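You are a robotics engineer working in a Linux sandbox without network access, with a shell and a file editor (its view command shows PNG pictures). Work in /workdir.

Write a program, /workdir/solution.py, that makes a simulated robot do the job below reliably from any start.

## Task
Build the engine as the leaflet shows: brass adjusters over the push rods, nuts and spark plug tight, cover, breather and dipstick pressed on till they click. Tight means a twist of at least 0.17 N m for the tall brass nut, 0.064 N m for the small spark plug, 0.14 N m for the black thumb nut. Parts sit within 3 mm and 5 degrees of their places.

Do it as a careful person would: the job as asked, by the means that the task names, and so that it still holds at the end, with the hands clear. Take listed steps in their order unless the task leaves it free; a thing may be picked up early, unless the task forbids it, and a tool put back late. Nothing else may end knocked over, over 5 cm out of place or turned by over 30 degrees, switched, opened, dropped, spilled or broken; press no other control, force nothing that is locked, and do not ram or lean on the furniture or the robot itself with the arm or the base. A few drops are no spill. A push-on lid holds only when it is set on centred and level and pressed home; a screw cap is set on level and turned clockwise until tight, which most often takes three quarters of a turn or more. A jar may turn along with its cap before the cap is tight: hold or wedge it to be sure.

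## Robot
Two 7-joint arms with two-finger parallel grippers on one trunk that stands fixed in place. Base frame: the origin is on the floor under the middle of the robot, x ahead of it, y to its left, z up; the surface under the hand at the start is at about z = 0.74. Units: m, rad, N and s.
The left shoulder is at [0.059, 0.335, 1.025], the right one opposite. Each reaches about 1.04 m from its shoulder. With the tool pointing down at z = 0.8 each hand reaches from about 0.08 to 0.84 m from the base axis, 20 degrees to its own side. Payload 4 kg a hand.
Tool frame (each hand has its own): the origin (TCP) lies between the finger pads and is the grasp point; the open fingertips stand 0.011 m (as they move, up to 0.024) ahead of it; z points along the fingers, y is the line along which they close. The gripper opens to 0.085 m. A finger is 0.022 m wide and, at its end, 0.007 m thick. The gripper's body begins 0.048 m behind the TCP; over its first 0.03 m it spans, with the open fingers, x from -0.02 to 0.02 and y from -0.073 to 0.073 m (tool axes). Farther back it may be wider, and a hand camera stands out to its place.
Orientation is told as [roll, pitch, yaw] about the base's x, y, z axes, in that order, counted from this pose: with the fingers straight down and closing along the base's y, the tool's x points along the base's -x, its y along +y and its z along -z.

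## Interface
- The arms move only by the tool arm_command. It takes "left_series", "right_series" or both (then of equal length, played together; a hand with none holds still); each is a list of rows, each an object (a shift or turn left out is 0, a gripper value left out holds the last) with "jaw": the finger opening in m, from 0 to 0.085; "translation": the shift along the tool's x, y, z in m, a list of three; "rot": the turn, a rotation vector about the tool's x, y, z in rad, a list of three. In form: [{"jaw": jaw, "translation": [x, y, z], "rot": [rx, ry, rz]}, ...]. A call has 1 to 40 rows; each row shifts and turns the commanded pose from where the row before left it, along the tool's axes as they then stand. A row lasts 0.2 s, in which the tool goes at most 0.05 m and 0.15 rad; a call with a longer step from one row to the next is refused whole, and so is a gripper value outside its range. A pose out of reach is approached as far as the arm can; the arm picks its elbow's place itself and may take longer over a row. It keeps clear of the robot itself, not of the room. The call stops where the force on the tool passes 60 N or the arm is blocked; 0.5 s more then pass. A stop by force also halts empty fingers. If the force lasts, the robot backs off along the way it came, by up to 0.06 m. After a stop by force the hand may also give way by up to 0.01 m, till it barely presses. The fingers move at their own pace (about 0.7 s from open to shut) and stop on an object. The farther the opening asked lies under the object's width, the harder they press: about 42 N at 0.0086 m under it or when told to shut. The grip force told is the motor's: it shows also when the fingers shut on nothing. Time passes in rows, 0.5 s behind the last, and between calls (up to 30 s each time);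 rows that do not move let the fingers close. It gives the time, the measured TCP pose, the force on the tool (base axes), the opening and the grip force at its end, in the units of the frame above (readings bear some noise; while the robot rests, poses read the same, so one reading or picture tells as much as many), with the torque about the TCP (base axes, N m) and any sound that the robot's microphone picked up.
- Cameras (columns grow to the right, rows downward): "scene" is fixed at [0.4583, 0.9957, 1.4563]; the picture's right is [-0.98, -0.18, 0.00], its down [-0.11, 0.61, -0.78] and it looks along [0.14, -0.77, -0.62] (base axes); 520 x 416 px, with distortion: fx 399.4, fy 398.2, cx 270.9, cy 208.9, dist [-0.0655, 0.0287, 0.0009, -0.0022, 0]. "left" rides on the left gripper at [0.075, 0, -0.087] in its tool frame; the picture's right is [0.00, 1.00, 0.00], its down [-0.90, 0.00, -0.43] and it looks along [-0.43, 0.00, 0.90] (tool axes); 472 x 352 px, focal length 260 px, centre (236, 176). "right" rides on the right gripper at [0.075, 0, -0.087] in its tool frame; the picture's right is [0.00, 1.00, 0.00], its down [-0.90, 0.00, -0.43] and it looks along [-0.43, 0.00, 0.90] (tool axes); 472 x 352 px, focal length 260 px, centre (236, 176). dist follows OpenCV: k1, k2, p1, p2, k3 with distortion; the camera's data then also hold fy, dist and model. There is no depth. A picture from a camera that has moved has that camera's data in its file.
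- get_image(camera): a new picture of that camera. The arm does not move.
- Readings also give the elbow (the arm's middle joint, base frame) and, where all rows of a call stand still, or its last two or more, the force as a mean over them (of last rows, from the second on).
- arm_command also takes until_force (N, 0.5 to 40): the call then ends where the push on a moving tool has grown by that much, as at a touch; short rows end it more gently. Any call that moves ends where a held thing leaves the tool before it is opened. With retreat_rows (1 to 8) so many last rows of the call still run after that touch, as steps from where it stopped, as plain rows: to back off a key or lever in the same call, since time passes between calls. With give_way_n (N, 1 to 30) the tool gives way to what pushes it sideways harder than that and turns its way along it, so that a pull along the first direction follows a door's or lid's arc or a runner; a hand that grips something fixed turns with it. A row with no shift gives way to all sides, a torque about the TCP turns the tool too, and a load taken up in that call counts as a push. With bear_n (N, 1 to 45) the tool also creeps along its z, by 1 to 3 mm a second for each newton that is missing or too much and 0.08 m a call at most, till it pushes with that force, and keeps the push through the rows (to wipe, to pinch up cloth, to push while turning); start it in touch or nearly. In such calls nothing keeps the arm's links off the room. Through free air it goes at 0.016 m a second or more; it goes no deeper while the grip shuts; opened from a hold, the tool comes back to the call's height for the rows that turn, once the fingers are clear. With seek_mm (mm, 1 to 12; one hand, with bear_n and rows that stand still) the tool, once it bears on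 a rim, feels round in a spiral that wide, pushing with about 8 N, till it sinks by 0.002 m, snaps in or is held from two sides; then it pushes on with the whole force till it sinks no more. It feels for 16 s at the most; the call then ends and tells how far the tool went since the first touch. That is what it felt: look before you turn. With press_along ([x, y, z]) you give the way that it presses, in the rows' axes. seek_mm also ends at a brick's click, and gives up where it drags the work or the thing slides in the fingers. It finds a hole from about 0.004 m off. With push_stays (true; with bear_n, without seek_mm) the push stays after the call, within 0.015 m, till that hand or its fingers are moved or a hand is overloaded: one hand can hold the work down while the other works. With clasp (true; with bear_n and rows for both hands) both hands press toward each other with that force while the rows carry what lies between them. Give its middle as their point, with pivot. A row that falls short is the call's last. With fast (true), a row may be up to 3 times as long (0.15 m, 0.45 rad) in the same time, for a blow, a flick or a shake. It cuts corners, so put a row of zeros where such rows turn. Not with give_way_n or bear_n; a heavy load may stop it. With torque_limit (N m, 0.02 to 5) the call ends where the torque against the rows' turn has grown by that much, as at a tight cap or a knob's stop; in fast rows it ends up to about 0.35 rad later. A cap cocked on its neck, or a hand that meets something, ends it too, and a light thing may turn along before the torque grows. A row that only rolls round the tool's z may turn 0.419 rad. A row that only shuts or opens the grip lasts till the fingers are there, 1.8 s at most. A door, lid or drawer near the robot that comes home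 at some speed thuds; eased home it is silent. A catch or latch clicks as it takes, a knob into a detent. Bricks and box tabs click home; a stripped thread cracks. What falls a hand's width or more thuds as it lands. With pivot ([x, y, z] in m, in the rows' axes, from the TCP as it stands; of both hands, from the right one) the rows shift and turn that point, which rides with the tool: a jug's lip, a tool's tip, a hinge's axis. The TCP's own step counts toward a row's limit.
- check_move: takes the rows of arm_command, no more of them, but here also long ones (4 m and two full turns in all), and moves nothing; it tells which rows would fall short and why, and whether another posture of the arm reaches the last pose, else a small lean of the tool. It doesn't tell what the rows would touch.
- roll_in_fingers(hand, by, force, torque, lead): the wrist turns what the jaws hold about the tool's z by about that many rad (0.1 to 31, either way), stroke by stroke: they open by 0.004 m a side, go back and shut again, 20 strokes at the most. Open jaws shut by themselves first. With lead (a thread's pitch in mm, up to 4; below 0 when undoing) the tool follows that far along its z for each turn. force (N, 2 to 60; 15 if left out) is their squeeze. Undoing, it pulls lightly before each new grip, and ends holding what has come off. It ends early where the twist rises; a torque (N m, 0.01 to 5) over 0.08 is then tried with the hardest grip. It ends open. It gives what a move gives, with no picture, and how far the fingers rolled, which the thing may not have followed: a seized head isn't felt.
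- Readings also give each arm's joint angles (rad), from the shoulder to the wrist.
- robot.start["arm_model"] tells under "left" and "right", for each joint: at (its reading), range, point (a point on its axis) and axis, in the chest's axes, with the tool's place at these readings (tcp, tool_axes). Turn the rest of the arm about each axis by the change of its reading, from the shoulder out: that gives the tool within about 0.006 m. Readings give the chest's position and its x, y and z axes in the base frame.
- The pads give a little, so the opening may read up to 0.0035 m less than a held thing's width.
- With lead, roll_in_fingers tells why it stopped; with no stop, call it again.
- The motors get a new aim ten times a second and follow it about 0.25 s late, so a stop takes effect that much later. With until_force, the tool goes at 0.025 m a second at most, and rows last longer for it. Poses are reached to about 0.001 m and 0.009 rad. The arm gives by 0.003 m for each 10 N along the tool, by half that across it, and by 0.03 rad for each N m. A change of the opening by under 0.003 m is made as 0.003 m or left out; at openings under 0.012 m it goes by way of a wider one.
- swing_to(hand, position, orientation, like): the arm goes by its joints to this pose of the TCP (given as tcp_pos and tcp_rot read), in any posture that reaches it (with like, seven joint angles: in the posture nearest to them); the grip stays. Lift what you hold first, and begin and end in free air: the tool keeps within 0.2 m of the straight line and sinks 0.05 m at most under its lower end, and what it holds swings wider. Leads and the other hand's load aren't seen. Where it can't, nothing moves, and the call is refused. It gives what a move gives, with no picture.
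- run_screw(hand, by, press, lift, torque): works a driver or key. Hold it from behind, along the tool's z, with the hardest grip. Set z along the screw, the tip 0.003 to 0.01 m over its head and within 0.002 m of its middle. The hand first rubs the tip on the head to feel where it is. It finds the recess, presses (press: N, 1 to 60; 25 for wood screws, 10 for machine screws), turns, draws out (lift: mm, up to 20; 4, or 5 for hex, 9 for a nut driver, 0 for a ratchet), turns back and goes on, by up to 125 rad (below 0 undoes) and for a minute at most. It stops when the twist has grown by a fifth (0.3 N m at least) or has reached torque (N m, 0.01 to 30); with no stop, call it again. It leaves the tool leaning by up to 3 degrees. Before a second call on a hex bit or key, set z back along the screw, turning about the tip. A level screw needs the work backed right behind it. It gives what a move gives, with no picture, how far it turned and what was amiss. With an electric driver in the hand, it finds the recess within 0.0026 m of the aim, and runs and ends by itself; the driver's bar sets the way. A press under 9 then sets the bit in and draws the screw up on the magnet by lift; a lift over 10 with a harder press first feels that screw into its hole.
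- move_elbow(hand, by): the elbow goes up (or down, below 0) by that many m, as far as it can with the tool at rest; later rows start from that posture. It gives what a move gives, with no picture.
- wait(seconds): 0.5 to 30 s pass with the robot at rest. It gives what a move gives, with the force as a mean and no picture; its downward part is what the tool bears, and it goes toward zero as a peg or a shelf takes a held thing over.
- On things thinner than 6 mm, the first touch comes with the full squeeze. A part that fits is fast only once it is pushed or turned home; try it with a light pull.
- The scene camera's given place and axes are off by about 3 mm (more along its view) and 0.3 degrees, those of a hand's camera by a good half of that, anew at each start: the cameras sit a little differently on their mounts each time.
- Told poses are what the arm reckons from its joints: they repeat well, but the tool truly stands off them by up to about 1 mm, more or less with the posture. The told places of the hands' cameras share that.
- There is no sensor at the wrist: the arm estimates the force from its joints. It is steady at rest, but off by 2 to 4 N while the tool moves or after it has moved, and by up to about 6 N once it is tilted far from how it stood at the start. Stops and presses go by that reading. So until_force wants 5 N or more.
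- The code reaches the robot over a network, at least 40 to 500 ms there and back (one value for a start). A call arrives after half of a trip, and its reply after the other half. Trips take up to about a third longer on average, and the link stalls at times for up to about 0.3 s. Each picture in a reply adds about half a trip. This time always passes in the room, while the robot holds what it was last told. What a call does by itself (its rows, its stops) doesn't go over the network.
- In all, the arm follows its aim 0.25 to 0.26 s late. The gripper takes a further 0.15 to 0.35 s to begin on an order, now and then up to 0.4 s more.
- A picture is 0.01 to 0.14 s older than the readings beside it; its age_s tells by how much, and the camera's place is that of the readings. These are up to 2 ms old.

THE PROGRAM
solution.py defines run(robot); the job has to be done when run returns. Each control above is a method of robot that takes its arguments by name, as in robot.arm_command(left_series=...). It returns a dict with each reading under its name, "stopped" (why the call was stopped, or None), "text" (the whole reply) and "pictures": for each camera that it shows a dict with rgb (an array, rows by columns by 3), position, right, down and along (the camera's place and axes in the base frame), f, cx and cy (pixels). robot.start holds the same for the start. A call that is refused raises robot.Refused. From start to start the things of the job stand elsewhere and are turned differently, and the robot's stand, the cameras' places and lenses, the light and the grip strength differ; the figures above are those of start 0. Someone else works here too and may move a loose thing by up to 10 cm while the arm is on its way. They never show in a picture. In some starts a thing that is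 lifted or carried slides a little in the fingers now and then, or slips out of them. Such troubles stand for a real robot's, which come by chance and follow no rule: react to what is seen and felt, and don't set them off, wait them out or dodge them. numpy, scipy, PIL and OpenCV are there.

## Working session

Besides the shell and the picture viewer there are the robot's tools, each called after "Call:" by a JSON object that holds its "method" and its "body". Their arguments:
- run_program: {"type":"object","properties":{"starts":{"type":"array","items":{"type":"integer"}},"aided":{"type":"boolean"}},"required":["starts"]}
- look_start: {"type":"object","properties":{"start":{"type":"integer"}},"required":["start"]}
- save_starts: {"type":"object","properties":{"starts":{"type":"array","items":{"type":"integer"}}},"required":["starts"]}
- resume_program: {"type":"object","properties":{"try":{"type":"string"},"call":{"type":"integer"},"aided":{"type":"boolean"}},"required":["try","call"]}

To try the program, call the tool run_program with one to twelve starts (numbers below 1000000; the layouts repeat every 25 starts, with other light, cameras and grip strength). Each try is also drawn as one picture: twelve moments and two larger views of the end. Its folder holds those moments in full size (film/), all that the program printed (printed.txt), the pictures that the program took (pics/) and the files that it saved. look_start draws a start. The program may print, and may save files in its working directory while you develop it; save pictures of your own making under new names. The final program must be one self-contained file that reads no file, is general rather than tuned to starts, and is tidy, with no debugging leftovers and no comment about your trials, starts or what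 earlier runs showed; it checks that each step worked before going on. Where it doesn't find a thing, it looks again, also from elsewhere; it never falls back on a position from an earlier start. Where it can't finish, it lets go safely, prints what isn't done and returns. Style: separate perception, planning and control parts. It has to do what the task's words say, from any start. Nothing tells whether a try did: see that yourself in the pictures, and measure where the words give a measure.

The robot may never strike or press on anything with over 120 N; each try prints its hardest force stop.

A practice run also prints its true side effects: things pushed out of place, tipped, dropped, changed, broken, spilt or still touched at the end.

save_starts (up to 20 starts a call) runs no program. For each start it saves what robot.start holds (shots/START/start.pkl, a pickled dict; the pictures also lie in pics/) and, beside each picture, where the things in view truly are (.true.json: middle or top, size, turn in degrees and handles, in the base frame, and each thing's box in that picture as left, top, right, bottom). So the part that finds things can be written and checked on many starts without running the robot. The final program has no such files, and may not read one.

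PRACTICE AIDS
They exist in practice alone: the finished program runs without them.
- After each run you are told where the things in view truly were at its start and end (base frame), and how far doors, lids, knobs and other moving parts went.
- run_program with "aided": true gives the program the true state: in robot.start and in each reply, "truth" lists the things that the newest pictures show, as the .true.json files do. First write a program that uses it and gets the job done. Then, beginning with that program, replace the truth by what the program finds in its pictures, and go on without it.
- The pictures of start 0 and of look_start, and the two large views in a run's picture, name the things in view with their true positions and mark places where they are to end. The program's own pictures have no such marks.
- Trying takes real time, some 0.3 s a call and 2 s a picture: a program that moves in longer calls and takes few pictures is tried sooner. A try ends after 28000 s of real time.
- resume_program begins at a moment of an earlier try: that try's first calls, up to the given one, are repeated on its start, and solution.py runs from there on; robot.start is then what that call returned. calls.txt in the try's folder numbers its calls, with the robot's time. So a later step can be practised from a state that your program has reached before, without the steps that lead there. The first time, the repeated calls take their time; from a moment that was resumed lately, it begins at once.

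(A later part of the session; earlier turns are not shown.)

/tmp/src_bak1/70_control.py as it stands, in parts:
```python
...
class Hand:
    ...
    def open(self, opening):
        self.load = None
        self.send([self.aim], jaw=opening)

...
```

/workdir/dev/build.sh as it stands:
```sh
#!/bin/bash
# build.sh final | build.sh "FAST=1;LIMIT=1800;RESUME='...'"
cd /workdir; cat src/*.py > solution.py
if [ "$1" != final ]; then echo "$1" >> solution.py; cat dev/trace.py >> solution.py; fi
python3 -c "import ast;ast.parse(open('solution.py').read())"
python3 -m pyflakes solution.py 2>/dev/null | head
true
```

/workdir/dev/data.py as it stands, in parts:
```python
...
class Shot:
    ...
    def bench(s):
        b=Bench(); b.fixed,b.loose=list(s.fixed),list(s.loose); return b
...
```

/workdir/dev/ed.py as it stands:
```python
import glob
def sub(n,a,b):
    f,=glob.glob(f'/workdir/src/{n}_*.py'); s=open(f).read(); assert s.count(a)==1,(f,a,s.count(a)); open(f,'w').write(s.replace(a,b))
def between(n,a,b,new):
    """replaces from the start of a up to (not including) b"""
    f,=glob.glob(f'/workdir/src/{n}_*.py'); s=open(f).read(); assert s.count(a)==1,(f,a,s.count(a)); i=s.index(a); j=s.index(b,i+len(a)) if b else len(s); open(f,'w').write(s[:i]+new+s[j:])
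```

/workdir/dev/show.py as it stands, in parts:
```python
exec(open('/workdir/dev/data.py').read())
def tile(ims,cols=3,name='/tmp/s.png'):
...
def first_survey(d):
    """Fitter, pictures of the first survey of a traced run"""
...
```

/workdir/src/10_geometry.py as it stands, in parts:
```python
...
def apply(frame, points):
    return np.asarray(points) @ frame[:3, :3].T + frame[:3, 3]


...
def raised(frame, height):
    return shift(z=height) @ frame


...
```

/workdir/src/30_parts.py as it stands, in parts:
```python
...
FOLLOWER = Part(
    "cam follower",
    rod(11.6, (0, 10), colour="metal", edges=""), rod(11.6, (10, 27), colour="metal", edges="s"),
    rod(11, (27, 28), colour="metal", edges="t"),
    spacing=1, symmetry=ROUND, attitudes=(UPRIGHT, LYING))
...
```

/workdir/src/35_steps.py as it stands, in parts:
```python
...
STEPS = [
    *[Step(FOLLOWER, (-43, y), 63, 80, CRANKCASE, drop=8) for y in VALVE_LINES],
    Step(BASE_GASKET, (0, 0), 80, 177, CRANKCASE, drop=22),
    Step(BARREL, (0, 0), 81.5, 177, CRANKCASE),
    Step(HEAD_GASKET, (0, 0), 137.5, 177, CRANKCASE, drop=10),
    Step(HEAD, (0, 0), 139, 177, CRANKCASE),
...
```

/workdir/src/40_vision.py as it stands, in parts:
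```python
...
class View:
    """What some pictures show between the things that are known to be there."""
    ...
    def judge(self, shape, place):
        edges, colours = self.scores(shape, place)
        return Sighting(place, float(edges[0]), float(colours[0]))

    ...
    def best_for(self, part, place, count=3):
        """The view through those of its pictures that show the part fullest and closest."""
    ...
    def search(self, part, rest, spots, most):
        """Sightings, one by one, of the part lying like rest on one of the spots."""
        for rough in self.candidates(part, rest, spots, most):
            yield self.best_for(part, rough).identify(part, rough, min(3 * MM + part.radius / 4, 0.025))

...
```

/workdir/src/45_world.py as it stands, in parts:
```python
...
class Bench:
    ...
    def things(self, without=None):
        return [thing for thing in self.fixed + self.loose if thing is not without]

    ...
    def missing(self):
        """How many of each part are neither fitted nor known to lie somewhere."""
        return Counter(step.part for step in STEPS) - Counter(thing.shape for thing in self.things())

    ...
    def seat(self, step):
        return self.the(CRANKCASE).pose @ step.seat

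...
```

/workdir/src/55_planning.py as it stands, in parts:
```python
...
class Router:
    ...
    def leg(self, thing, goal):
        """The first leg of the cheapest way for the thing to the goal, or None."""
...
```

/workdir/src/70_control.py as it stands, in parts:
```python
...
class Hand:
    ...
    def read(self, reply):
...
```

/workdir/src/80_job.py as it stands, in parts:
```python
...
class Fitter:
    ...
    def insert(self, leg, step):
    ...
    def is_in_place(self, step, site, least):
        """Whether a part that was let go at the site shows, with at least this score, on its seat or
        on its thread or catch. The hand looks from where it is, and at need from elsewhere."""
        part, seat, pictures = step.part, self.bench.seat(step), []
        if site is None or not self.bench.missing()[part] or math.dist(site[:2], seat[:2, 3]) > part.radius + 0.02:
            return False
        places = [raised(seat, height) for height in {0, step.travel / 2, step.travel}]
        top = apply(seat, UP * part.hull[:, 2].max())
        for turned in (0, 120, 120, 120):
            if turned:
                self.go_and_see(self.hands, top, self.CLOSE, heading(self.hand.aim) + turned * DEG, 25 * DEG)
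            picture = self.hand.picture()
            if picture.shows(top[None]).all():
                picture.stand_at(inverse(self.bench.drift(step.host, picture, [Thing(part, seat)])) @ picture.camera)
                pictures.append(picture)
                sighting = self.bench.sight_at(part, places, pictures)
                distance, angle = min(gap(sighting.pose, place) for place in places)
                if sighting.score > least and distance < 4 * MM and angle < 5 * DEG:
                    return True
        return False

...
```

```bash
cd /workdir; python3 - <<'EOF'
import sys; sys.path.insert(0,'/workdir/dev')
from ed import *
sub(80,"if sighting.score > least and distance","if sighting.score > least and sighting.colours > 0.6 and distance")
EOF
dev/build.sh final
cat > /tmp/b.py <<'EOF'
exec(open('/workdir/dev/show.py').read())
import time
d=sys.argv[1]
f,pics,truth=first_survey(d); t0=time.time(); f.bench.search(pics); print(d,'%.0fs'%(time.time()-t0),[p.name for p in f.bench.missing()])
for t in f.bench.things():
    tr=[Q for _,sh,Q in truth if sh is t.shape]
    e=min([np.linalg.norm(apply(Q,t.shape.middle)-t.middle)*1e3 for Q in tr],default=0)
    sc=View(pics,f.bench.things(t)).best_for(t.shape,t.pose).judge(t.shape,t.pose)
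    if e>2.5 or sc.score<.6: print('  ',t.shape.name,t.middle*1e3,'err %.1f score %.2f'%(e,sc.score))
for t in f.bench.loose:
    if t.shape is FOLLOWER:
        l=f.router.leg(t,raised(f.bench.seat(STEPS[0]),.008)); print('follower',t.middle*1e3,l and (l.hand.side,l.final,l.cost,l.take.opening))
EOF
(python3 /tmp/b.py 037_start106 > /tmp/o1 & python3 /tmp/b.py 037_start111 > /tmp/o2; wait; cat /tmp/o1 /tmp/o2); cut -c1-200 runs/037_start107/log.txt | awk '$1>=382' | grep -v -e refine -e drift | head -120
```

```text
037_start106 53s []
   brass nut [ 789.3 -115.9  750.9] err 1.1 score 0.58
   brass nut [727.9  -6.2 750.9] err 0.2 score 0.56
   brass nut [662.1 125.3 750.9] err 1.3 score 0.56
follower [ 322.8 -261.1  754. ] ('left', True, np.float64(1.7832346753257347), np.float64(0.025800000000000003))
follower [616.6 -84.1 760. ] ('right', True, np.float64(4.208180337045912), np.float64(0.016800000000000002))
037_start111 48s []
   gasket rest [701.2 494.3 746. ] err 0.0 score 0.52
   push rod [ 699.4 -182.9  791. ] err 0.6 score 0.57
   brass nut [483.8 133.7 750.9] err 1.4 score 0.48
   rocker [606.1 -30.5 756.2] err 0.5 score 0.60
follower [751.3 213.5 754. ] ('left', True, np.float64(1.6034656302922163), np.float64(0.025800000000000003))
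follower [ 510.  -173.2  754. ] ('left', True, np.float64(1.6034656302922163), np.float64(0.025800000000000003))
 382   831   sight_at -> brass nut 0.89 (0.78/1.00) off [0.8 0.2 6.9](0.0 -0.0 -0.0) T[ 0.4 -0.2  0.9] tilt 0/0
 382   831  is_in_place -> True
 382   831 fit ===== 10 spark plug
 382   831   choose -> spark plug right [695.6 -196.5 811.4]150/15 > [595.8 97.5 963.4]-150/15 final c0.4 w12 p14,14
 387   844   review -> spark plug True moved [ 0.1 -0.3  0. ] 0deg score 0.77 T[-0.4  0.   0. ] tilt 0/0
 387   844   pick_up spark plug right [695.8 -196.8 811.4]150/15 > [595.4 98.5 963.4]-165/15 final c0.3 w12 p14,14
 388   846       ! move_elbow ['by 0.05']
 391   849    review -> spark plug True moved [0.2 0.1 0. ] 0deg score 0.81 T[-0.3  0.1  0. ] tilt 0/0
 395   857    grasp -> w 12.0 off [0.6 0.4 -0.3](-0.1 0.1 -0.2)
 396   860   insert 
 399   864    sight_load -> 0.43/0.40 mid [-0.2 -0.   0.1] turn [-0. -0. -0.] T[-0.8  0.6 -0. ] tilt 0/0
 399   864    ease_in mouth [596.2 100.1 970.1]-165/15 bottom 964.1
 403   871     _feel_for_hole first [ 0.1  0.5 -0.3]
 405   874      _tap -> [ 0.9 -3.1] z-rim 0.0
 407   877      _tap -> [-0.2 -0.2] z-rim -3.3
 409   881    ease_in -> at [ 0.  -0.3] rel bottom 0.1
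 412   884   sight_at -> spark plug 0.79 (0.63/1.00) off [-0.6 -0.1 5.4](-0.1 0.3 -0.0) T[-0.9 -1.4  0.4] tilt 0/0
 412   884  is_in_place -> True
 412   884   screw_on 
 412   884    come_over left[599.6 99.7 964.0]150/0
 420   965       ! roll_in_fingers ['fingers rolled: 14.992', 'strokes: 6']
 421  1035       ! roll_in_fingers ['fingers rolled: 14.992', 'strokes: 6']
 422  1058       ! roll_in_fingers ['fingers rolled: 1.239', 'strokes: 3', 'stopped: the twist at the wrist rose to the torque asked for']
 423  1070       ! roll_in_fingers ['fingers rolled: 0.035', 'strokes: 2', 'stopped: the twist at the wrist rose to the torque asked for']
 423  1070    screw -> (31.258000000000003, True) [600.4 100.2 962.9]
 424  1071 fit ===== 11 push rod
 424  1071   choose -> push rod right [695.5 -290.3 843.7]-120/30 > [518.1 110.1 954.7]-180/30 final c1.7 w6 p14,9
 429  1083   review -> push rod True moved [0.  0.5 0. ] 0deg score 0.71 T[-0.2  0.6  0. ] tilt 0/0
 429  1083   review -> push rod True moved [-0.  0.  0.] 0deg score 0.73 T[-0.3  0.6  0. ] tilt 0/0
 429  1083   pick_up push rod right [695.6 -289.8 843.7]-120/30 > [518.1 110.1 954.7]-180/30 final c1.7 w6 p14,9
 432  1087    review -> push rod True moved [-0.4 -0.   0. ] 0deg score 0.55 T[-0.6  0.5  0. ] tilt 0/0
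 436  1094    grasp -> w 6.0 off [-0.4 -0.3 -0.1](-0.1 0.0 0.0)
 437  1097   insert 
 440  1102    sight_load -> 0.37/1.00 mid [-0.  0. -0.] turn [-0.  0. -0.] T[0.  0.2 0.1] tilt 0/0
 440  1102    ease_in mouth [517.9 111.4 1003.7]-180/30 bottom 947.8
 444  1116    ease_in -> at [1.3 0.1] rel bottom -0.4
 447  1120   sight_at -> push rod 0.49 (0.24/1.00) off [0.1 -0.4 -0.1](0.1 0.1 0.0) T[-1.3 -2.4 -0.1] tilt 1/0
 454  1136   sight_at -> push rod 0.52 (0.27/1.00) off [0.1 -0.4 1.1](0.1 0.1 0.0) T[-1.2 -2.3  1.1] tilt 1/0
 454  1136  is_in_place -> True
 454  1136 fit ===== 12 push rod
 454  1136   choose -> push rod right [695.3 -247.8 843.7]-120/30 > [518.1 89.1 954.7]-180/30 final c1.7 w6 p14,9
 459  1148   review -> push rod True moved [-0.5 -0.1  0. ] 0deg score 0.77 T[-1.   0.4  0. ] tilt 0/0
 459  1148   pick_up push rod right [694.8 -247.9 843.7]-120/30 > [518.1 89.1 954.7]-180/30 final c1.7 w6 p14,9
 462  1152    review -> push rod True moved [ 0.2 -0.   0. ] 0deg score 0.67 T[-0.8  0.4  0. ] tilt 0/0
 466  1161    grasp -> w 6.0 off [-0.7 0.4 -0.6](-0.2 0.0 0.0)
 467  1164   insert 
 470  1168    sight_load -> 0.31/1.00 mid [0.2 0.2 0.2] turn [-0.  0. -0.] T[-0.9  0.5 -0.2] tilt 1/0
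 470  1168    ease_in mouth [516.9 90.5 1003.9]180/30 bottom 947.8
 474  1182    ease_in -> at [-0.1 -0.3] rel bottom -0.5
 477  1186   sight_at -> push rod 0.58 (0.34/1.00) off [-0.0 0.5 -0.2](-0.0 0.0 0.0) T[-0.4 -0.3 -0.2] tilt 1/0
 477  1186  is_in_place -> True
 477  1186 fit ===== 13 rocker
 477  1186   choose -> rocker left [463.2 -15.4 783.4]156/0 > [554.6 99.6 952.4]0/0 final c4.0 w28 p14,5
 478  1188      ! move_elbow ['by 0.04']
 483  1202   review -> rocker True moved [ 0.8 -0.2  0. ] 0deg score 0.76 T[-0.2 -0.6  0.2] tilt 0/0
 483  1202   pick_up rocker left [464.0 -15.5 783.4]155/0 > [554.6 99.6 952.4]0/0 final c4.1 w28 p14,5
 486  1205    review -> rocker True moved [ 0.3 -0.2  0. ] 0deg score 0.75 T[ 0.1 -0.8  0.2] tilt 0/0
 490  1213    grasp -> w 28.4 off [-0.4 -0.1 0.4](-0.2 -0.1 0.1)
 491  1215   insert 
 494  1221    sight_load -> 0.58/0.96 mid [ 0.2 -0.   0.3] turn [ 0.  0. -0.] T[-0.4 -0.3  0.7] tilt 0/0
 494  1221    ease_in mouth [555.4 100.2 991.3]0/0 bottom 948.3
 498  1235    ease_in -> at [-0.  -0.4] rel bottom -0.1
 501  1239   sight_at -> rocker 0.70 (0.52/0.95) off [-0.1 -0.2 0.4](0.1 0.1 -0.2) T[-1.  -0.6  0.6] tilt 0/0
 501  1239  is_in_place -> True
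 501  1239 fit ===== 14 thumb nut
 501  1239   choose -> thumb nut left [721.6 83.3 766.2]105/15 > [551.4 101.8 969.2]30/15 final c0.5 w22 p14,14
 504  1245   review -> thumb nut True moved [ 0.3 -0.8  0. ] 0deg score 0.90 T[ 0.  -0.7  0. ] tilt 0/0
 504  1245   pick_up thumb nut left [721.9 82.5 766.2]105/15 > [546.5 103.8 969.2]105/15 final c0.3 w22 p14,14
 507  1248    review -> thumb nut True moved [-0.1  0.   0. ] 0deg score 0.92 T[-0.1 -0.7  0. ] tilt 0/0
 511  1257    grasp -> w 21.6 off [-0.2 0.0 0.8](0.3 -0.0 0.0)
 512  1259   insert 
 515  1263    sight_load -> 0.49/1.00 mid [-0.4 -0.  -0.1] turn [-0. -0.  0.] T[-0.6  0.   0.6] tilt 0/0
 515  1263    ease_in mouth [546.6 103.7 973.4]105/15 bottom 968.4
 519  1270    ease_in -> at [0.  0.5] rel bottom 0.2
 522  1274   sight_at -> thumb nut 0.67 (0.44/1.00) off [-0.4 1.1 1.0](-0.0 -0.0 -0.0) T[-0.8  0.7 -5. ] tilt 0/0
 522  1274  is_in_place -> True
 522  1274   screw_on 
 522  1274    come_over left[547.6 99.6 969.8]135/0
 528  1345       ! roll_in_fingers ['fingers rolled: 14.992', 'strokes: 6']
 529  1417       ! roll_in_fingers ['fingers rolled: 14.992', 'strokes: 6']
 530  1467       ! roll_in_fingers ['fingers rolled: 7.732', 'strokes: 5', 'stopped: the twist at the wrist rose to the torque asked for']
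 531  1479       ! roll_in_fingers ['fingers rolled: 0.035', 'strokes: 2', 'stopped: the twist at the wrist rose to the torque asked for']
 531  1479    screw -> (37.751, True) [546.8 101.1 967.6]
 532  1481 fit ===== 15 rocker cover
 532  1481   choose -> rocker cover right [537.6 -366.6 789.4]-96/15 > [543.5 99.6 964.9]-180/15 final c1.4 w48 p14,14
 537  1491   review -> rocker cover True moved [0.3 0.4 0. ] 0deg score 0.91 T[-0.6 -0.1  0.5] tilt 0/0
 537  1491   pick_up rocker cover right [537.9 -366.2 789.4]-96/15 > [543.5 99.6 964.9]-180/15 final c1.4 w48 p14,14
 540  1494    review -> rocker cover True moved [0.2 0.4 0. ] 0deg score 0.92 T[-0.4  0.4  0.5] tilt 0/0
 544  1503    grasp -> w 48.0 off [0.1 0.2 -0.4](-0.1 -0.1 -0.1)
 545  1505   insert 
 548  1510    sight_load -> 0.84/1.00 mid [ 0.8  0.  -0.3] turn [ 0. -0.  0.] T[-0.2  0.7  0.2] tilt 0/0
 548  1510    ease_in mouth [542.7 100.4 970.4]-180/15 bottom 964.9
 552  1520    ease_in -> at [ 0.1 -0.2] rel bottom 2.0
 555  1523   sight_at -> rocker cover 0.92 (0.85/1.00) off [-0.3 -0.0 1.6](-0.1 -0.0 0.2) T[ 0.3 -0.4  0.1] tilt 0/0
 555  1523  is_in_place -> True
 555  1523   press_on 
 555  1523    come_over left[547.6 99.6 984.2]150/0
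 564  1549      ! arm_command ['heard: snap']
 565  1551 fit ===== 16 dipstick
 565  1551   choose -> dipstick right [425.5 -278.3 766.8]-96/-30 > [542.1 -25.0 857.4]-75/60 final c4.2 w19 p14,14
 570  1562   review -> dipstick True moved [0.8 0.2 0. ] 0deg score 0.69 
 570  1562   pick_up dipstick right [426.0 -278.1 766.8]-96/-30 > [542.1 -25.0 857.4]-75/60 final c4.1 w19 p14,14
 573  1566    review -> dipstick True moved [-0.9 -0.1  0. ] 3deg score 0.74 
 578  1577    grasp -> w 19.2 off [1.0 -1.0 -0.2](0.2 -0.2 0.3)
 579  1579   insert 
 580  1581       ! move_elbow ['by 0.03']
 583  1585    sight_load -> 0.45/1.00 mid [0.1 0.1 0.3] turn [-0.  0. -0.] 
 583  1585    ease_in mouth [541.8 -24.7 865.1]-75/60 bottom 858.4
 586  1594    ease_in -> at [-0.2  0.3] rel bottom -1.0
 589  1598   sight_at -> dipstick 0.87 (0.75/1.00) off [0.1 -0.2 -0.9](0.2 -0.1 -0.0) 
 589  1598  is_in_place -> True
 589  1598   press_on 
 589  1598    come_over left[537.7 -8.4 879.9]135/0
 600  1627      ! arm_command ['heard: snap']
 601  1629 fit ===== 17 breather
 601  1629   choose -> breather right [597.8 -130.3 777.8]180/15 > [596.7 -11.3 849.1]-135/15 final c0.4 w28 p14,14
 606  1642   review -> breather True moved [-0.3  0.1  0. ] 0deg score 0.70 
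 606  1642   pick_up breather right [597.5 -130.2 777.8]180/15 > [596.7 -11.3 849.1]-135/15 final c0.4 w28 p14,14
 609  1645    review -> breather True moved [ 0.1 -0.   0. ] 0deg score 0.76 
 613  1654    grasp -> w 28.4 off [0.1 -0.3 -0.3](0.2 0.3 -0.0)
```

```bash
cd /workdir; dev/build.sh "FAST=1;LIMIT=2400"
```

```text
(no output)
```

Call:
{"method": "run_program", "body": {"starts": [0,106,111,101], "aided": true}}

```text
start 0: the program ran to its end; ended at 1666 s after 779 calls; force stops 0; side effects: none; picture: runs/038_start0/film.png
truly, at the start (base frame, m): cam follower middle [0.645, -0.145, 0.754], turned 8.0 degrees; push rod middle [0.7, -0.241, 0.791], turned -90.0 degrees; push rod middle [0.7, -0.283, 0.791], turned -90.0 degrees; yellow base gasket middle [0.696, 0.338, 0.753], turned -87.0 degrees; cylinder barrel middle [0.387, 0.252, 0.768], turned 81.0 degrees; copper head gasket middle [0.702, 0.474, 0.753], turned -94.0 degrees; finned cylinder head middle [0.385, 0.512, 0.774], turned 133.0 degrees; rocker assembly middle [0.574, -0.331, 0.756], turned -54.0 degrees; tall brass nut middle [0.588, -0.218, 0.751], turned 94.0 degrees; tall brass nut middle [0.744, -0.042, 0.751], turned -145.0 degrees; tall brass nut middle [0.636, -0.405, 0.751], turned -138.0 degrees; tall brass nut middle [0.738, 0.092, 0.751], turned -175.0 degrees; small spark plug middle [0.7, -0.199, 0.78], turned -90.0 degrees; black thumb nut middle [0.715, 0.002, 0.747], turned -7.0 degrees; red rocker cover middle [0.836, -0.054, 0.762], turned 60.0 degrees; blue breather middle [0.414, -0.179, 0.754], turned -19.0 degrees
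truly, at the end (base frame, m): yellow base gasket middle [0.563, 0.1, 0.821], turned -90.0 degrees; cylinder barrel middle [0.564, 0.1, 0.849], turned -90.0 degrees; copper head gasket middle [0.562, 0.1, 0.878], turned -90.0 degrees; finned cylinder head middle [0.563, 0.1, 0.913], turned -89.0 degrees; tall brass nut middle [0.6, 0.14, 0.926], turned 150.0 degrees; tall brass nut middle [0.6, 0.06, 0.926], turned -90.0 degrees; tall brass nut middle [0.54, 0.14, 0.926], turned 15.0 degrees; red rocker cover middle [0.547, 0.1, 0.935], turned 91.0 degrees; blue breather middle [0.6, -0.008, 0.824], turned -20.0 degrees; yellow dipstick middle [0.538, -0.008, 0.823], turned -65.0 degrees
brass nut: the brass nut slipped out
rocker cover: the rocker cover finds no way in
rocker cover: the rocker cover does not go down
rocker cover: the rocker cover slipped out

start 106: the program ran to its end; ended at 1393 s after 734 calls; force stops 0; side effects: none; picture: runs/038_start106/film.png
truly, at the start (base frame, m): cam follower middle [0.322, -0.261, 0.754], turned 35.0 degrees; push rod middle [0.7, -0.291, 0.791], turned -90.0 degrees; cam follower middle [0.616, -0.084, 0.76], turned 108.0 degrees; push rod middle [0.7, -0.333, 0.791], turned -90.0 degrees; yellow base gasket middle [0.697, 0.279, 0.753], turned -90.0 degrees; cylinder barrel middle [0.35, 0.166, 0.768], turned -135.0 degrees; copper head gasket middle [0.7, 0.418, 0.753], turned -93.0 degrees; finned cylinder head middle [0.4, 0.503, 0.774], turned -144.0 degrees; rocker assembly middle [0.526, -0.25, 0.756], turned -96.0 degrees; tall brass nut middle [0.728, -0.006, 0.751], turned 175.0 degrees; tall brass nut middle [0.799, -0.397, 0.751], turned -20.0 degrees; tall brass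 nut middle [0.662, 0.124, 0.751], turned 7.0 degrees; tall brass nut middle [0.789, -0.117, 0.751], turned -17.0 degrees; small spark plug middle [0.7, -0.249, 0.78], turned -90.0 degrees; black thumb nut middle [0.507, -0.179, 0.747], turned 175.0 degrees; red rocker cover middle [0.375, -0.116, 0.762], turned 45.0 degrees
truly, at the end (base frame, m): push rod middle [0.404, 0.018, 0.743], turned -142.0 degrees; cylinder barrel middle [0.563, 0.05, 0.849], turned -90.0 degrees; copper head gasket middle [0.563, 0.051, 0.878], turned -90.0 degrees; finned cylinder head middle [0.563, 0.05, 0.913], turned -90.0 degrees; rocker assembly middle [0.526, -0.25, 0.756], turned -96.0 degrees; tall brass nut middle [0.54, 0.01, 0.926], turned -135.0 degrees; tall brass nut middle [0.6, 0.01, 0.926], turned -105.0 degrees; tall brass nut middle [0.54, 0.09, 0.926], turned 105.0 degrees; tall brass nut middle [0.6, 0.09, 0.926], turned -75.0 degrees; small spark plug middle [0.6, 0.05, 0.932], turned -75.0 degrees; black thumb nut middle [0.507, -0.179, 0.747], turned 175.0 degrees; red rocker cover middle [0.375, -0.116, 0.762], turned 45.0 degrees
push rod: the push rod does not sit in the fingers as it should
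push rod: the push rod finds no way in
push rod: the fingers did not close on the push rod as they should
push rod: there is no room to grip the push rod
push rod: no push rod is in sight and within reach
push rod: no push rod is in sight and within reach
push rod: no push rod is in sight and within reach
push rod: there is no room to grip the push rod
push rod: no push rod is in sight and within reach
push rod: no push rod is in sight and within reach
push rod: no push rod is in sight and within reach
push rod: the push rod finds no way in
push rod: the push rod finds no way in
push rod: the push rod is not where it was
Stopped: the push rod could not be fitted. Not done: push rod, rocker, thumb nut, rocker cover, dipstick, breather.

start 111: the program ran to its end; ended at 1572 s after 752 calls; force stops 0; side effects: none; picture: runs/038_start111/film.png
truly, at the start (base frame, m): cam follower middle [0.751, 0.214, 0.754], turned -99.0 degrees; push rod middle [0.7, -0.141, 0.791], turned -90.0 degrees; cam follower middle [0.511, -0.174, 0.754], turned 78.0 degrees; push rod middle [0.7, -0.183, 0.791], turned -90.0 degrees; yellow base gasket middle [0.7, 0.432, 0.753], turned -88.0 degrees; cylinder barrel middle [0.385, 0.371, 0.768], turned 118.0 degrees; copper head gasket middle [0.7, 0.568, 0.753], turned -93.0 degrees; finned cylinder head middle [0.483, 0.608, 0.774], turned 63.0 degrees; rocker assembly middle [0.606, -0.031, 0.756], turned 96.0 degrees; tall brass nut middle [0.707, 0.194, 0.751], turned 95.0 degrees; tall brass nut middle [0.644, -0.306, 0.751], turned -162.0 degrees; tall brass nut middle [0.712, 0.137, 0.751], turned 52.0 degrees; tall brass nut middle [0.483, 0.134, 0.752], turned 168.0 degrees; small spark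 plug middle [0.7, -0.099, 0.78], turned -90.0 degrees; black thumb nut middle [0.479, -0.273, 0.747], turned 22.0 degrees; red rocker cover middle [0.88, -0.069, 0.762], turned -39.0 degrees
truly, at the end (base frame, m): yellow base gasket middle [0.563, 0.2, 0.821], turned -91.0 degrees; cylinder barrel middle [0.563, 0.2, 0.849], turned -91.0 degrees; copper head gasket middle [0.564, 0.2, 0.878], turned -91.0 degrees; finned cylinder head middle [0.563, 0.2, 0.913], turned -89.0 degrees; tall brass nut middle [0.6, 0.24, 0.926], turned 90.0 degrees; tall brass nut middle [0.54, 0.24, 0.926], turned 75.0 degrees; small spark plug middle [0.6, 0.201, 0.932], turned -91.0 degrees; red rocker cover middle [0.548, 0.2, 0.935], turned 91.0 degrees; blue breather middle [0.6, 0.092, 0.824], turned -38.0 degrees; yellow dipstick middle [0.538, 0.092, 0.823], turned -50.0 degrees
barrel: the barrel slipped out
brass nut: the brass nut slipped out
dipstick: the dipstick finds no way in

start 101: the program ran to its end; ended at 1156 s after 651 calls; force stops 0; side effects: none; picture: runs/038_start101/film.png
truly, at the start (base frame, m): cam follower middle [0.648, -0.217, 0.754], turned 9.0 degrees; push rod middle [0.7, -0.241, 0.791], turned -90.0 degrees; cam follower middle [0.74, 0.196, 0.754], turned -102.0 degrees; push rod middle [0.7, -0.283, 0.791], turned -90.0 degrees; yellow base gasket middle [0.7, 0.332, 0.753], turned -88.0 degrees; cylinder barrel middle [0.487, 0.361, 0.768], turned -121.0 degrees; copper head gasket middle [0.704, 0.472, 0.753], turned -91.0 degrees; finned cylinder head middle [0.462, 0.539, 0.774], turned -134.0 degrees; rocker assembly middle [0.483, -0.374, 0.756], turned -62.0 degrees; tall brass nut middle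 [0.416, -0.081, 0.751], turned -108.0 degrees; tall brass nut middle [0.387, 0.012, 0.751], turned -93.0 degrees; tall brass nut middle [0.484, -0.306, 0.751], turned 19.0 degrees; tall brass nut middle [0.683, 0.067, 0.751], turned -27.0 degrees; small spark plug middle [0.7, -0.199, 0.78], turned -90.0 degrees; black thumb nut middle [0.558, -0.292, 0.747], turned -102.0 degrees; red rocker cover middle [0.814, -0.315, 0.762], turned -142.0 degrees
truly, at the end (base frame, m): push rod middle [0.527, 0.111, 0.877], turned -75.0 degrees; push rod middle [0.527, 0.09, 0.877], turned -15.0 degrees; cylinder barrel middle [0.563, 0.1, 0.849], turned -90.0 degrees; copper head gasket middle [0.563, 0.101, 0.878], turned -90.0 degrees; finned cylinder head middle [0.563, 0.1, 0.913], turned -90.0 degrees; rocker assembly middle [0.4, 0.119, 0.756], turned -60.0 degrees; tall brass nut middle [0.54, 0.06, 0.926], turned -75.0 degrees; tall brass nut middle [0.6, 0.14, 0.926], turned 105.0 degrees; tall brass nut middle [0.6, 0.06, 0.926], turned -91.0 degrees; tall brass nut middle [0.54, 0.14, 0.926], turned 75.0 degrees; small spark plug middle [0.6, 0.101, 0.932], turned -43.0 degrees; black thumb nut middle [0.558, -0.292, 0.747], turned -102.0 degrees; red rocker cover middle [0.814, -0.315, 0.762], turned -142.0 degrees; blue breather middle [0.482, -0.185, 0.754], turned -2.0 degrees; yellow dipstick middle [0.553, -0.206, 0.749], turned 26.0 degrees
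push rod: the push rod does not sit in the fingers as it should
push rod: the push rod does not sit in the fingers as it should
Stopped: the rocker could not be fitted. Not done: rocker, thumb nut, rocker cover, dipstick, breather.
```

```bash
cd /workdir; cut -c1-220 runs/038_start106/log.txt | awk '/===== 11/{p=1} p' | grep -v -e 'refine' | head -150
```

```text
 361   753 fit ===== 11 push rod
 361   753  is_in_place -> False
 361   753   choose -> push rod right [692.5 -329.1 843.7]150/30 > [518.8 61.0 954.7]-180/30 final c1.6 w6 p14,9
 364   759   review -> push rod True moved [0.4 0.5 0. ] 0deg score 0.76 T[0.3 0.2 0. ] tilt 0/0
 364   759   review -> push rod True moved [-0.  0.  0.] 0deg score 0.81 T[0.3 0.2 0. ] tilt 0/0
 364   759   pick_up push rod right [692.9 -328.6 843.7]150/30 > [518.8 61.0 954.7]-180/30 final c1.6 w6 p14,9
 367   762    review -> push rod True moved [-0.2 -0.2  0. ] 0deg score 0.33 T[ 0.1 -0.   0. ] tilt 0/0
 371   770    grasp -> w 6.0 off [0.7 -0.2 -0.9](0.0 -0.0 -0.1)
 372   772   insert 
 375   777    sight_load -> 0.10/1.00 mid [0.1 0.1 0.1] turn [-0.   0.1 -0. ] T[0.4 0.3 0.4] tilt 0/0
 375   777    TROUBLE in insert Trouble the push rod does not sit in the fingers as it should
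 375   777  set_down [700.3 -332.8 745.0](0.0 0.0 -0.1)
 382   794  is_in_place -> False
 382   794   choose -> push rod right [692.9 -286.7 843.7]150/30 > [518.8 61.0 954.7]-180/30 final c1.6 w6 p14,9
 385   797   review -> push rod True moved [ 0.2 -0.1  0. ] 0deg score 0.79 T[0.4 0.  0. ] tilt 0/0
 385   797   review -> push rod True moved [ 0. -0.  0.] 0deg score 0.73 T[0.4 0.1 0. ] tilt 0/0
 385   797   pick_up push rod right [693.0 -286.7 843.7]150/30 > [518.8 61.0 954.7]-180/30 final c1.6 w6 p14,9
 388   800    review -> push rod True moved [-0.3 -0.1  0. ] 0deg score 0.43 T[ 0.1 -0.1  0. ] tilt 0/0
 392   808    grasp -> w 6.0 off [-0.3 -0.3 -0.1](-0.0 0.5 0.1)
 393   810   insert 
 396   814    sight_load -> 0.29/0.60 mid [0.7 0.  0.4] turn [-0.   0.1 -0. ] T[ 0.9 -0.4  0.1] tilt 0/0
 396   814    drift -> cylinder head [-0.8 -0.3  0.1] 0.08deg
 396   814    ease_in mouth [517.0 60.7 1003.7]-180/30 bottom 947.9
 400   820     _feel_for_hole first [-0.6 -0.6 -0.3]
 402   824      _tap -> [-0.2 -2.8] z-rim 0.1
 404   827      _tap -> [0.4 0.6] z-rim -5.2
 406   837    ease_in -> at [1.4 0.8] rel bottom -0.5
 409   840   drift -> cylinder head [-0.8  0.1  0.1] 0.03deg
 409   840   sight_at -> push rod 0.69 (0.48/1.00) off [0.9 -0.1 -0.0](0.0 0.3 -0.0) T[ 1.4 -0.1 -0. ] tilt 1/0
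 409   840  is_in_place -> True
 409   840 fit ===== 12 push rod
 409   840  is_in_place -> False
 409   840   choose -> push rod right [694.2 -338.9 843.7]-135/30 > [518.8 40.0 954.7]-180/30 final c1.6 w6 p14,9
 412   846   review -> push rod True moved [-0.2 -0.1  0. ] 0deg score 0.76 T[ 0.1 -0.1  0. ] tilt 0/0
 412   846   pick_up push rod right [695.8 -340.4 843.7]-120/30 > [518.8 40.0 954.7]-180/30 final c1.7 w6 p14,9
 415   850    review -> push rod True moved [0.2 0.4 0. ] 0deg score 0.60 T[0.3 0.3 0. ] tilt 0/0
 419   858    grasp -> w 6.0 off [-0.1 0.5 -0.5](-0.1 0.0 0.2)
 420   860   insert 
 423   864    sight_load -> 0.36/1.00 mid [ 1.1  0.  -0.6] turn [-0.3  1.4 -0. ] T[1.6 0.3 0.8] tilt 0/2
 423   864    drift -> cylinder head [-0.7 -0.1  0. ] -0.01deg
 423   864    ease_in mouth [518.4 39.7 1003.2]-180/29 bottom 953.2
 426   869     _feel_for_hole first [-0.4  0.1  0.8]
 428   872      _tap -> [-0.3 -3.2] z-rim 0.1
 430   876      _tap -> [ 0.6 -0.6] z-rim 0.1
 432   879      _tap -> [0.2 0.5] z-rim 0.1
 434   882      _tap -> [-0.6  0.1] z-rim -0.3
 436   885      _tap -> [ 0.3 -1.3] z-rim -0.1
 438   888      _tap -> [0.8 0.5] z-rim -0.2
 440   892      _tap -> [-0.1 -0.6] z-rim -0.2
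 442   895      _tap -> [-1.7 -0.2] z-rim -0.2
 444   899      _tap -> [1. 0.] z-rim 0.0
 446   902      _tap -> [-1.   0.5] z-rim -0.1
 448   905      _tap -> [-0.5 -0.4] z-rim 0.0
 450   908      _tap -> [0.1 0.7] z-rim -0.3
 452   911      _tap -> [-0.9 -0.7] z-rim 0.0
 454   915      _tap -> [1.2 0. ] z-rim -0.4
 456   918      _tap -> [-0.7  1.4] z-rim 0.0
 458   922      _tap -> [ 0.5 -1.1] z-rim -0.2
 460   925      _tap -> [0.1 0.3] z-rim -0.1
 462   928      _tap -> [ 1.8 -0.2] z-rim -0.3
 464   931      _tap -> [0.6 1.2] z-rim -0.3
 466   935      _tap -> [-1.5  0.6] z-rim 0.0
 468   938      _tap -> [-0.4 -1.3] z-rim -0.2
 470   941      _tap -> [ 1.7 -0.4] z-rim -0.2
 472   945      _tap -> [1.2 0.6] z-rim -0.1
 474   948      _tap -> [-1.6 -0.9] z-rim -0.1
 476   952      _tap -> [ 1.3 -0.7] z-rim -0.3
 478   955      _tap -> [-0.3  0.8] z-rim -0.3
 480   958      _tap -> [0.1 0. ] z-rim -0.5
 482   961      _tap -> [2.  0.8] z-rim -0.6
 484   965      _tap -> [-1.8 -0.1] z-rim -0.2
 486   968      _tap -> [-0.2  1.8] z-rim -0.3
 488   971      _tap -> [ 1.5 -1.5] z-rim -0.4
 488   971      TROUBLE in _feel_for_hole Trouble the push rod finds no way in
 488   971  set_down [700.1 -333.1 745.0](0.0 0.0 0.0)
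 495   985  is_in_place -> False
 495   985   choose -> push rod right [697.9 -336.9 845.4]-120/15 > [525.1 36.2 956.4]-120/15 final c2.8 w6 p14,5
 498   988   review -> push rod True moved [ 0.1 -0.2  0. ] 0deg score 0.26 T[-42.8 -64.2  46. ] tilt 93/0
 498   988   pick_up push rod right [698.0 -337.0 845.4]-120/15 > [525.1 36.2 956.4]-120/15 final c2.8 w6 p14,5
 501   991    review -> push rod True moved [-0.1 -0.1  0. ] 0deg score 0.24 T[-42.9 -64.3  46. ] tilt 93/0
 505   999     TROUBLE in grasp Trouble the fingers did not close on the push rod as they should
 507  1002  is_in_place -> False
 510  1006   take_stock [ 698.  -337.1  740. ] ['push rod']
 510  1006    review -> dipstick True moved [ 0.9 -0.6  0. ] 2deg score 0.75 
 510  1006    search -> push rod [761.4 -244.5 742.8] tilt 90 T[ -8.3 -12.9  -2.2] tilt 93/90
 510  1006   choose -> push rod right [728.6 -281.9 765.5]180/15 > [394.5 22.5 765.5]155/15 aside c2.9 w42 p5,14
 513  1010   review -> push rod True moved [-5. -4.  0.] 1deg score 0.77 T[-13.3 -16.9  -2.2] tilt 93/90
 513  1010   TROUBLE in carry Trouble there is no room to grip the push rod
 513  1010  is_in_place -> False
 513  1010    TROUBLE in choose Trouble no push rod is in sight and within reach
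 513  1010  is_in_place -> False
 516  1013   take_stock [ 729.7 -285.9  740. ] ['push rod']
 516  1013    search -> push rod [754.1 -253.9 742.8] tilt 90 T[-15.5 -22.4  -2.2] tilt 93/90
 516  1013    TROUBLE in choose Trouble no push rod is in sight and within reach
 516  1013  is_in_place -> False
 519  1016   take_stock [ 727.5 -291.4  740. ] ['push rod']
 519  1016    search -> push rod [716.0 -201.5 746.3] tilt 90 T[-27.   21.5   1.3] tilt 93/90
 519  1016    TROUBLE in choose Trouble no push rod is in sight and within reach
 519  1016  is_in_place -> False
 522  1020   take_stock [ 716.  -247.5  740. ] ['push rod']
 522  1020    search -> push rod [683.1 -299.5 746.3] tilt 90 T[-60.  -76.5   1.3] tilt 93/90
 522  1020   choose -> push rod right [678.2 -342.7 767.1]150/15 > [395.2 22.8 763.6]150/15 aside c2.9 w54 p5,14
 525  1025   review -> push rod True moved [ 1.6 12.2  0. ] 0deg score 0.47 T[-58.4 -64.4   1.3] tilt 93/90
 525  1025   TROUBLE in carry Trouble there is no room to grip the push rod
 525  1025  is_in_place -> False
 525  1025    TROUBLE in choose Trouble no push rod is in sight and within reach
 525  1025  is_in_place -> False
 528  1028   take_stock [ 684.6 -333.4  740. ] ['push rod']
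 528  1028    search -> push rod [684.7 -257.9 746.3] tilt 90 T[-58.3  57.1   1.3] tilt 93/90
 528  1028    TROUBLE in choose Trouble no push rod is in sight and within reach
 528  1028  is_in_place -> False
 531  1032   take_stock [ 684.7 -211.9  740. ] ['push rod']
 531  1032    search -> push rod [685.1 -218.3 746.3] tilt 90 T[-59.4   4.7   1.3] tilt 93/90
 531  1032    TROUBLE in choose Trouble no push rod is in sight and within reach
 531  1032  is_in_place -> False
 534  1036   take_stock [ 683.6 -264.3  740. ] ['push rod']
 534  1036    search -> push rod [713.0 -313.5 742.8] tilt 90 T[-3.5 -6.9 -2.2] tilt 93/90
 534  1036   choose -> push rod right [757.9 -249.7 764.6]-125/0 > [508.5 50.9 934.0]150/90 final c13.3 w6 p14,5
 537  1041   review -> push rod True moved [-1.7 -0.8  0. ] 0deg score 0.75 T[-5.2 -7.7 -2.2] tilt 93/90
 537  1041   pick_up push rod right [756.2 -250.6 764.6]-125/0 > [508.5 50.9 934.0]150/90 final c13.1 w6 p14,5
 540  1045    review -> push rod True moved [1.5 3.5 0. ] 1deg score 0.73 T[-3.8 -4.2 -2.2] tilt 93/90
 544  1054    grasp -> w 6.0 off [-0.6 0.6 0.4](0.2 -0.1 0.0)
 545  1056   insert 
 548  1064    sight_load -> 0.54/0.78 mid [ 0.1 -0.1  0. ] turn [-0. -0.  0.] T[ 2.2 -1.7 -5.7] tilt 3/0
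 548  1064    drift -> cylinder head [0.6 0.2 0. ] -0.01deg
 548  1064    ease_in mouth [509.3 50.9 982.4]150/90 bottom 932.6
 552  1071     _feel_for_hole first [-0.   0.4 -5.6]
 554  1074      _tap -> [-1.3 -3.5] z-rim -0.1
 556  1078      _tap -> [ 0.3 -0.2] z-rim 0.0
 558  1081      _tap -> [-0.9 -0.4] z-rim 0.0
 560  1084      _tap -> [-0.4  0.6] z-rim 0.0
 562  1088      _tap -> [0.4 0. ] z-rim 0.0
 564  1091      _tap -> [ 0.6 -1. ] z-rim -0.4
 566  1094      _tap -> [-0.5 -0.7] z-rim -0.2
 568  1098      _tap -> [1.5 0.4] z-rim -0.2
 570  1101      _tap -> [-2.   0.5] z-rim -0.3
 572  1104      _tap -> [-0.6 -0.1] z-rim 0.0
 574  1108      _tap -> [ 1.6 -0.4] z-rim -0.2
 576  1110      _tap -> [0.4 0.8] z-rim -0.1
 578  1114      _tap -> [-0.9  1.3] z-rim -0.2
 580  1117      _tap -> [-0.6  0.7] z-rim -0.2
 582  1120      _tap -> [ 0.7 -1.1] z-rim -0.2
 584  1123      _tap -> [ 1.5 -0.5] z-rim -0.2
 586  1126      _tap -> [-1.   0.2] z-rim -0.1
 588  1130      _tap -> [-0.6 -1. ] z-rim -0.3
 590  1133      _tap -> [ 1.1 -0.1] z-rim -0.4
 592  1136      _tap -> [0.2 1.2] z-rim -0.3
 594  1140      _tap -> [ 0.7 -1. ] z-rim -0.2
 596  1143      _tap -> [-0.5 -0.7] z-rim -0.3
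 598  1146      _tap -> [1.2 0. ] z-rim -0.1
```

```bash
cd /workdir; cut -c1-220 runs/038_start101/log.txt | awk '/===== 11/{p=1} p' | grep -v -e 'refine' -e drift | head -110
```

```text
 323   608 fit ===== 11 push rod
 323   608  is_in_place -> False
 323   608   choose -> push rod right [692.4 -239.2 843.7]165/30 > [518.0 110.1 954.7]180/30 final c1.6 w6 p14,9
 326   613   review -> push rod True moved [0.1 0.  0. ] 0deg score 0.78 T[ 0.7 -0.3  0. ] tilt 0/0
 326   613   review -> push rod True moved [0. 0. 0.] 0deg score 0.80 T[ 0.7 -0.3  0. ] tilt 0/0
 326   613   pick_up push rod right [692.5 -239.1 843.7]165/30 > [518.0 110.1 954.7]180/30 final c1.6 w6 p14,9
 329   616    review -> push rod True moved [ 0.  -0.1  0. ] 0deg score 0.56 T[ 0.7 -0.4  0. ] tilt 0/0
 333   623    grasp -> w 5.5 off [-0.5 -0.1 -0.3](0.1 0.2 -0.3)
 334   625   insert 
 337   629    sight_load -> 0.26/0.00 mid [-0.3  0.2 -0.1] turn [-0.  -0.1 -0. ] T[ 0.1 -0.4 -0.3] tilt 0/0
 337   629    ease_in mouth [517.7 111.3 1003.8]180/30 bottom 952.7
 341   642    ease_in -> at [1.  0.1] rel bottom -0.6
 344   645   sight_at -> push rod 0.54 (0.29/1.00) off [-0.6 -0.6 -0.0](0.1 -0.2 -0.0) T[-1.2 -1.6 -0. ] tilt 1/0
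 344   645  is_in_place -> True
 344   645 fit ===== 12 push rod
 344   645  is_in_place -> False
 344   645   choose -> push rod right [693.4 -279.1 843.7]150/30 > [518.0 89.1 954.7]180/30 final c1.6 w6 p14,9
 345   647      ! move_elbow ['by 0.04']
 348   652   review -> push rod True moved [-0.  0.  0.] 0deg score 0.77 T[ 0.7 -0.3  0. ] tilt 0/0
 348   652   pick_up push rod right [693.3 -279.1 843.7]150/30 > [518.0 89.1 954.7]180/30 final c1.6 w6 p14,9
 351   656    review -> push rod True moved [0.  0.2 0. ] 0deg score 0.35 T[ 0.7 -0.1  0. ] tilt 0/0
 355   662    grasp -> w 6.1 off [0.1 -0.2 -0.2](0.3 0.2 -0.3)
 356   664   insert 
 359   669    sight_load -> 0.22/0.52 mid [-5.2  0.6  8.5] turn [-0.6  0.5 -0. ] T[  0.5  -0.8 -10.3] tilt 0/1
 361   670    sight_load -> 0.25/0.67 mid [-4.7  0.   8.7] turn [-0.1  0.8 -0. ] T[ -0.2  -0.3 -20.7] tilt 1/1
 363   671    sight_load -> 0.17/0.89 mid [-2.1  0.1  4.5] turn [-0.2  0.5 -0. ] T[  0.   -0.7 -25. ] tilt 1/0
 363   671    TROUBLE in insert Trouble the push rod does not sit in the fingers as it should
 363   671  set_down [700.7 -283.3 745.0](0.0 0.0 0.1)
 369   685  is_in_place -> False
 369   685   choose -> push rod right [696.4 -276.0 843.7]120/30 > [518.0 89.1 954.7]180/30 final c1.7 w6 p14,9
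 372   689   review -> push rod True moved [0.  0.2 0. ] 0deg score 0.72 T[0.7 0.9 0. ] tilt 0/0
 372   689   pick_up push rod right [696.4 -275.7 843.7]120/30 > [518.0 89.1 954.7]180/30 final c1.7 w6 p14,9
 375   692    review -> push rod True moved [-0.2 -0.3  0. ] 0deg score 0.28 T[0.4 0.7 0. ] tilt 0/0
 379   699    grasp -> w 6.1 off [-0.2 0.1 0.8](0.1 0.1 -0.3)
 380   701   insert 
 381   703       ! move_elbow ['by 0.04']
 384   707    sight_load -> 0.28/0.34 mid [-4.2  0.4  7.9] turn [-0.3  1.  -0. ] T[ 0.3  0.2 -9.3] tilt 0/1
 386   708    sight_load -> 0.17/0.00 mid [-0.1 -0.  -0. ] turn [ 0. -0.  0.] T[-0.1  0.5 -9.2] tilt 1/0
 386   708    TROUBLE in insert Trouble the push rod does not sit in the fingers as it should
 386   708  set_down [700.7 -283.1 745.0](0.0 0.0 0.1)
 392   722  is_in_place -> False
 392   722   choose -> push rod right [700.7 -274.6 843.7]90/30 > [518.0 89.1 954.7]180/30 final c1.8 w6 p14,9
 395   725   review -> push rod True moved [0.3 0.1 0. ] 0deg score 0.55 T[1. 0. 0.] tilt 0/0
 395   725   pick_up push rod right [701.0 -274.5 843.7]90/30 > [518.0 89.1 954.7]180/30 final c1.8 w6 p14,9
 398   728    review -> push rod True moved [-0.4  0.1  0. ] 0deg score 0.00 T[0.6 0.1 0. ] tilt 0/0
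 402   736    grasp -> w 6.1 off [0.3 -0.4 -0.6](0.1 -0.2 0.1)
 403   738   insert 
 406   742    sight_load -> 0.25/0.00 mid [0.1 0.2 0.1] turn [-0. -0. -0.] T[ 0.5  0.2 -0.6] tilt 0/0
 406   742    ease_in mouth [518.3 90.2 1004.5]180/30 bottom 952.7
 410   755    ease_in -> at [0.5 0.3] rel bottom -1.3
 413   758   sight_at -> push rod 0.77 (0.59/1.00) off [-0.1 0.5 -0.0](-0.2 -0.0 -0.0) T[-0.7 -0.3 -0. ] tilt 0/0
 413   758  is_in_place -> True
 413   758 fit ===== 13 rocker
 413   758  is_in_place -> False
 413   758   choose -> rocker right [483.7 -374.3 782.4]-151/0 > [400.5 0.0 782.4]180/0 aside c0.3 w28 p14,14
 416   764   review -> rocker True moved [-0.1 -0.2  0. ] 0deg score 0.81 T[ 0.2 -0.8  0.2] tilt 0/0
 416   764   pick_up rocker right [483.6 -374.5 782.4]-152/0 > [400.4 0.2 782.4]-150/0 aside c0.2 w28 p14,14
 419   768    review -> rocker True moved [0.1 0.1 0. ] 0deg score 0.78 T[ 0.3 -0.7  0.2] tilt 0/0
 423   775    grasp -> w 28.3 off [0.3 0.5 -0.3](-0.0 0.2 0.1)
 424   777   set_down [400.4 0.2 740.0](0.0 0.0 30.0)
 429   790  is_in_place -> False
 429   790   choose -> rocker right [400.4 0.2 782.4]-150/0 > [400.4 120.2 782.4]-150/0 aside c0.2 w28 p14,14
 432   792   review -> rocker True moved [-1.  -1.2  0. ] 0deg score 0.79 T[ 1.  -0.2  0.1] tilt 0/0
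 432   792   pick_up rocker right [399.5 -0.9 782.4]-150/0 > [400.4 120.2 782.4]-150/0 aside c0.2 w28 p14,14
 435   796    review -> rocker True moved [0.1 0.1 0. ] 0deg score 0.78 T[ 1.1 -0.1  0.1] tilt 0/0
 439   803    grasp -> w 28.3 off [-0.3 -0.3 -0.2](0.0 0.1 -0.3)
 440   805   set_down [400.4 120.2 740.0](0.0 0.0 30.0)
 446   817  is_in_place -> False
 446   817   choose -> rocker right [400.4 120.2 782.4]-150/0 > [400.4 0.2 782.4]-150/0 aside c0.2 w28 p14,14
 449   820   review -> rocker True moved [ 0.  -0.3  0. ] 0deg score 0.80 T[1.  0.7 0.1] tilt 0/0
 449   820   pick_up rocker right [400.4 120.0 782.4]-150/0 > [400.4 0.2 782.4]-150/0 aside c0.2 w28 p14,14
 452   824    review -> rocker True moved [0.3 0.2 0. ] 0deg score 0.78 T[1.3 0.9 0.1] tilt 0/0
 456   831    grasp -> w 28.3 off [-0.0 0.0 0.1](-0.0 0.5 0.4)
 457   833   set_down [400.4 0.2 740.0](0.0 0.0 30.0)
 463   845  is_in_place -> False
 463   845   choose -> rocker right [400.4 0.2 782.4]-150/0 > [400.4 120.2 782.4]-150/0 aside c0.2 w28 p14,14
 466   848   review -> rocker True moved [ 1.  -0.1  0. ] 0deg score 0.80 T[1.  0.9 0.1] tilt 0/0
 466   848   pick_up rocker right [401.4 0.1 782.4]-150/0 > [400.4 120.2 782.4]-150/0 aside c0.2 w28 p14,14
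 469   852    review -> rocker True moved [ 0.1 -0.   0. ] 0deg score 0.78 T[1.1 0.9 0.1] tilt 0/0
 473   859    grasp -> w 28.3 off [0.1 0.1 0.3](0.3 0.2 -0.1)
 474   861   set_down [400.4 120.2 740.0](0.0 0.0 30.0)
 479   872  is_in_place -> False
 479   872   choose -> rocker right [400.4 120.2 782.4]-150/0 > [400.4 0.2 782.4]-150/0 aside c0.2 w28 p14,14
 482   875   review -> rocker True moved [ 0.5 -0.3  0. ] 0deg score 0.81 T[0.5 0.7 0.1] tilt 0/0
 482   875   pick_up rocker right [400.9 120.0 782.4]-150/0 > [400.4 0.2 782.4]-150/0 aside c0.2 w28 p14,14
 485   878    review -> rocker True moved [0.1 0.  0. ] 0deg score 0.77 T[0.6 0.8 0.1] tilt 0/0
 489   886    grasp -> w 28.3 off [0.8 -0.1 -0.4](-0.1 0.0 -0.3)
 490   888   set_down [400.4 0.2 740.0](0.0 0.0 30.0)
 496   899  is_in_place -> False
 496   899   choose -> rocker right [400.4 0.2 782.4]-150/0 > [400.4 120.2 782.4]-150/0 aside c0.2 w28 p14,14
 499   902   review -> rocker True moved [ 0.2 -0.8  0. ] 0deg score 0.80 T[0.2 0.2 0.1] tilt 0/0
 499   902   pick_up rocker right [400.6 -0.6 782.4]-150/0 > [400.4 120.2 782.4]-150/0 aside c0.2 w28 p14,14
 502   906    review -> rocker True moved [0.  0.4 0. ] 0deg score 0.78 T[0.3 0.6 0.1] tilt 0/0
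 506   913    grasp -> w 28.3 off [-0.6 0.2 -0.3](0.0 0.1 -0.1)
 507   915   set_down [400.4 120.2 740.0](0.0 0.0 30.0)
 513   927  is_in_place -> False
 513   927   choose -> rocker right [400.4 120.2 782.4]-150/0 > [400.4 0.2 782.4]-150/0 aside c0.2 w28 p14,14
 516   930   review -> rocker True moved [-0.1  0.1  0. ] 0deg score 0.80 T[0.9 0.1 0.1] tilt 0/0
 516   930   pick_up rocker right [400.3 120.4 782.4]-150/0 > [400.4 0.2 782.4]-150/0 aside c0.2 w28 p14,14
 519   933    review -> rocker True moved [0.2 0.1 0. ] 0deg score 0.77 T[1.1 0.2 0.1] tilt 0/0
 523   941    grasp -> w 28.3 off [0.3 0.4 -0.3](-0.3 -0.0 0.0)
 524   943   set_down [400.4 0.2 740.0](0.0 0.0 30.0)
 530   955  is_in_place -> False
 530   955   choose -> rocker right [400.4 0.2 782.4]-150/0 > [400.4 120.2 782.4]-150/0 aside c0.2 w28 p14,14
 533   958   review -> rocker True moved [-0.6  0.6  0. ] 0deg score 0.79 T[0.4 0.6 0.1] tilt 0/0
 533   958   pick_up rocker right [399.8 0.8 782.4]-150/0 > [400.4 120.2 782.4]-150/0 aside c0.2 w28 p14,14
 536   961    review -> rocker True moved [ 0.4 -0.   0. ] 0deg score 0.78 T[0.9 0.6 0.1] tilt 0/0
 540   968    grasp -> w 28.3 off [0.4 -0.8 0.3](0.1 -0.3 0.2)
 541   970   set_down [400.4 120.2 740.0](0.0 0.0 30.0)
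 547   982  is_in_place -> False
```

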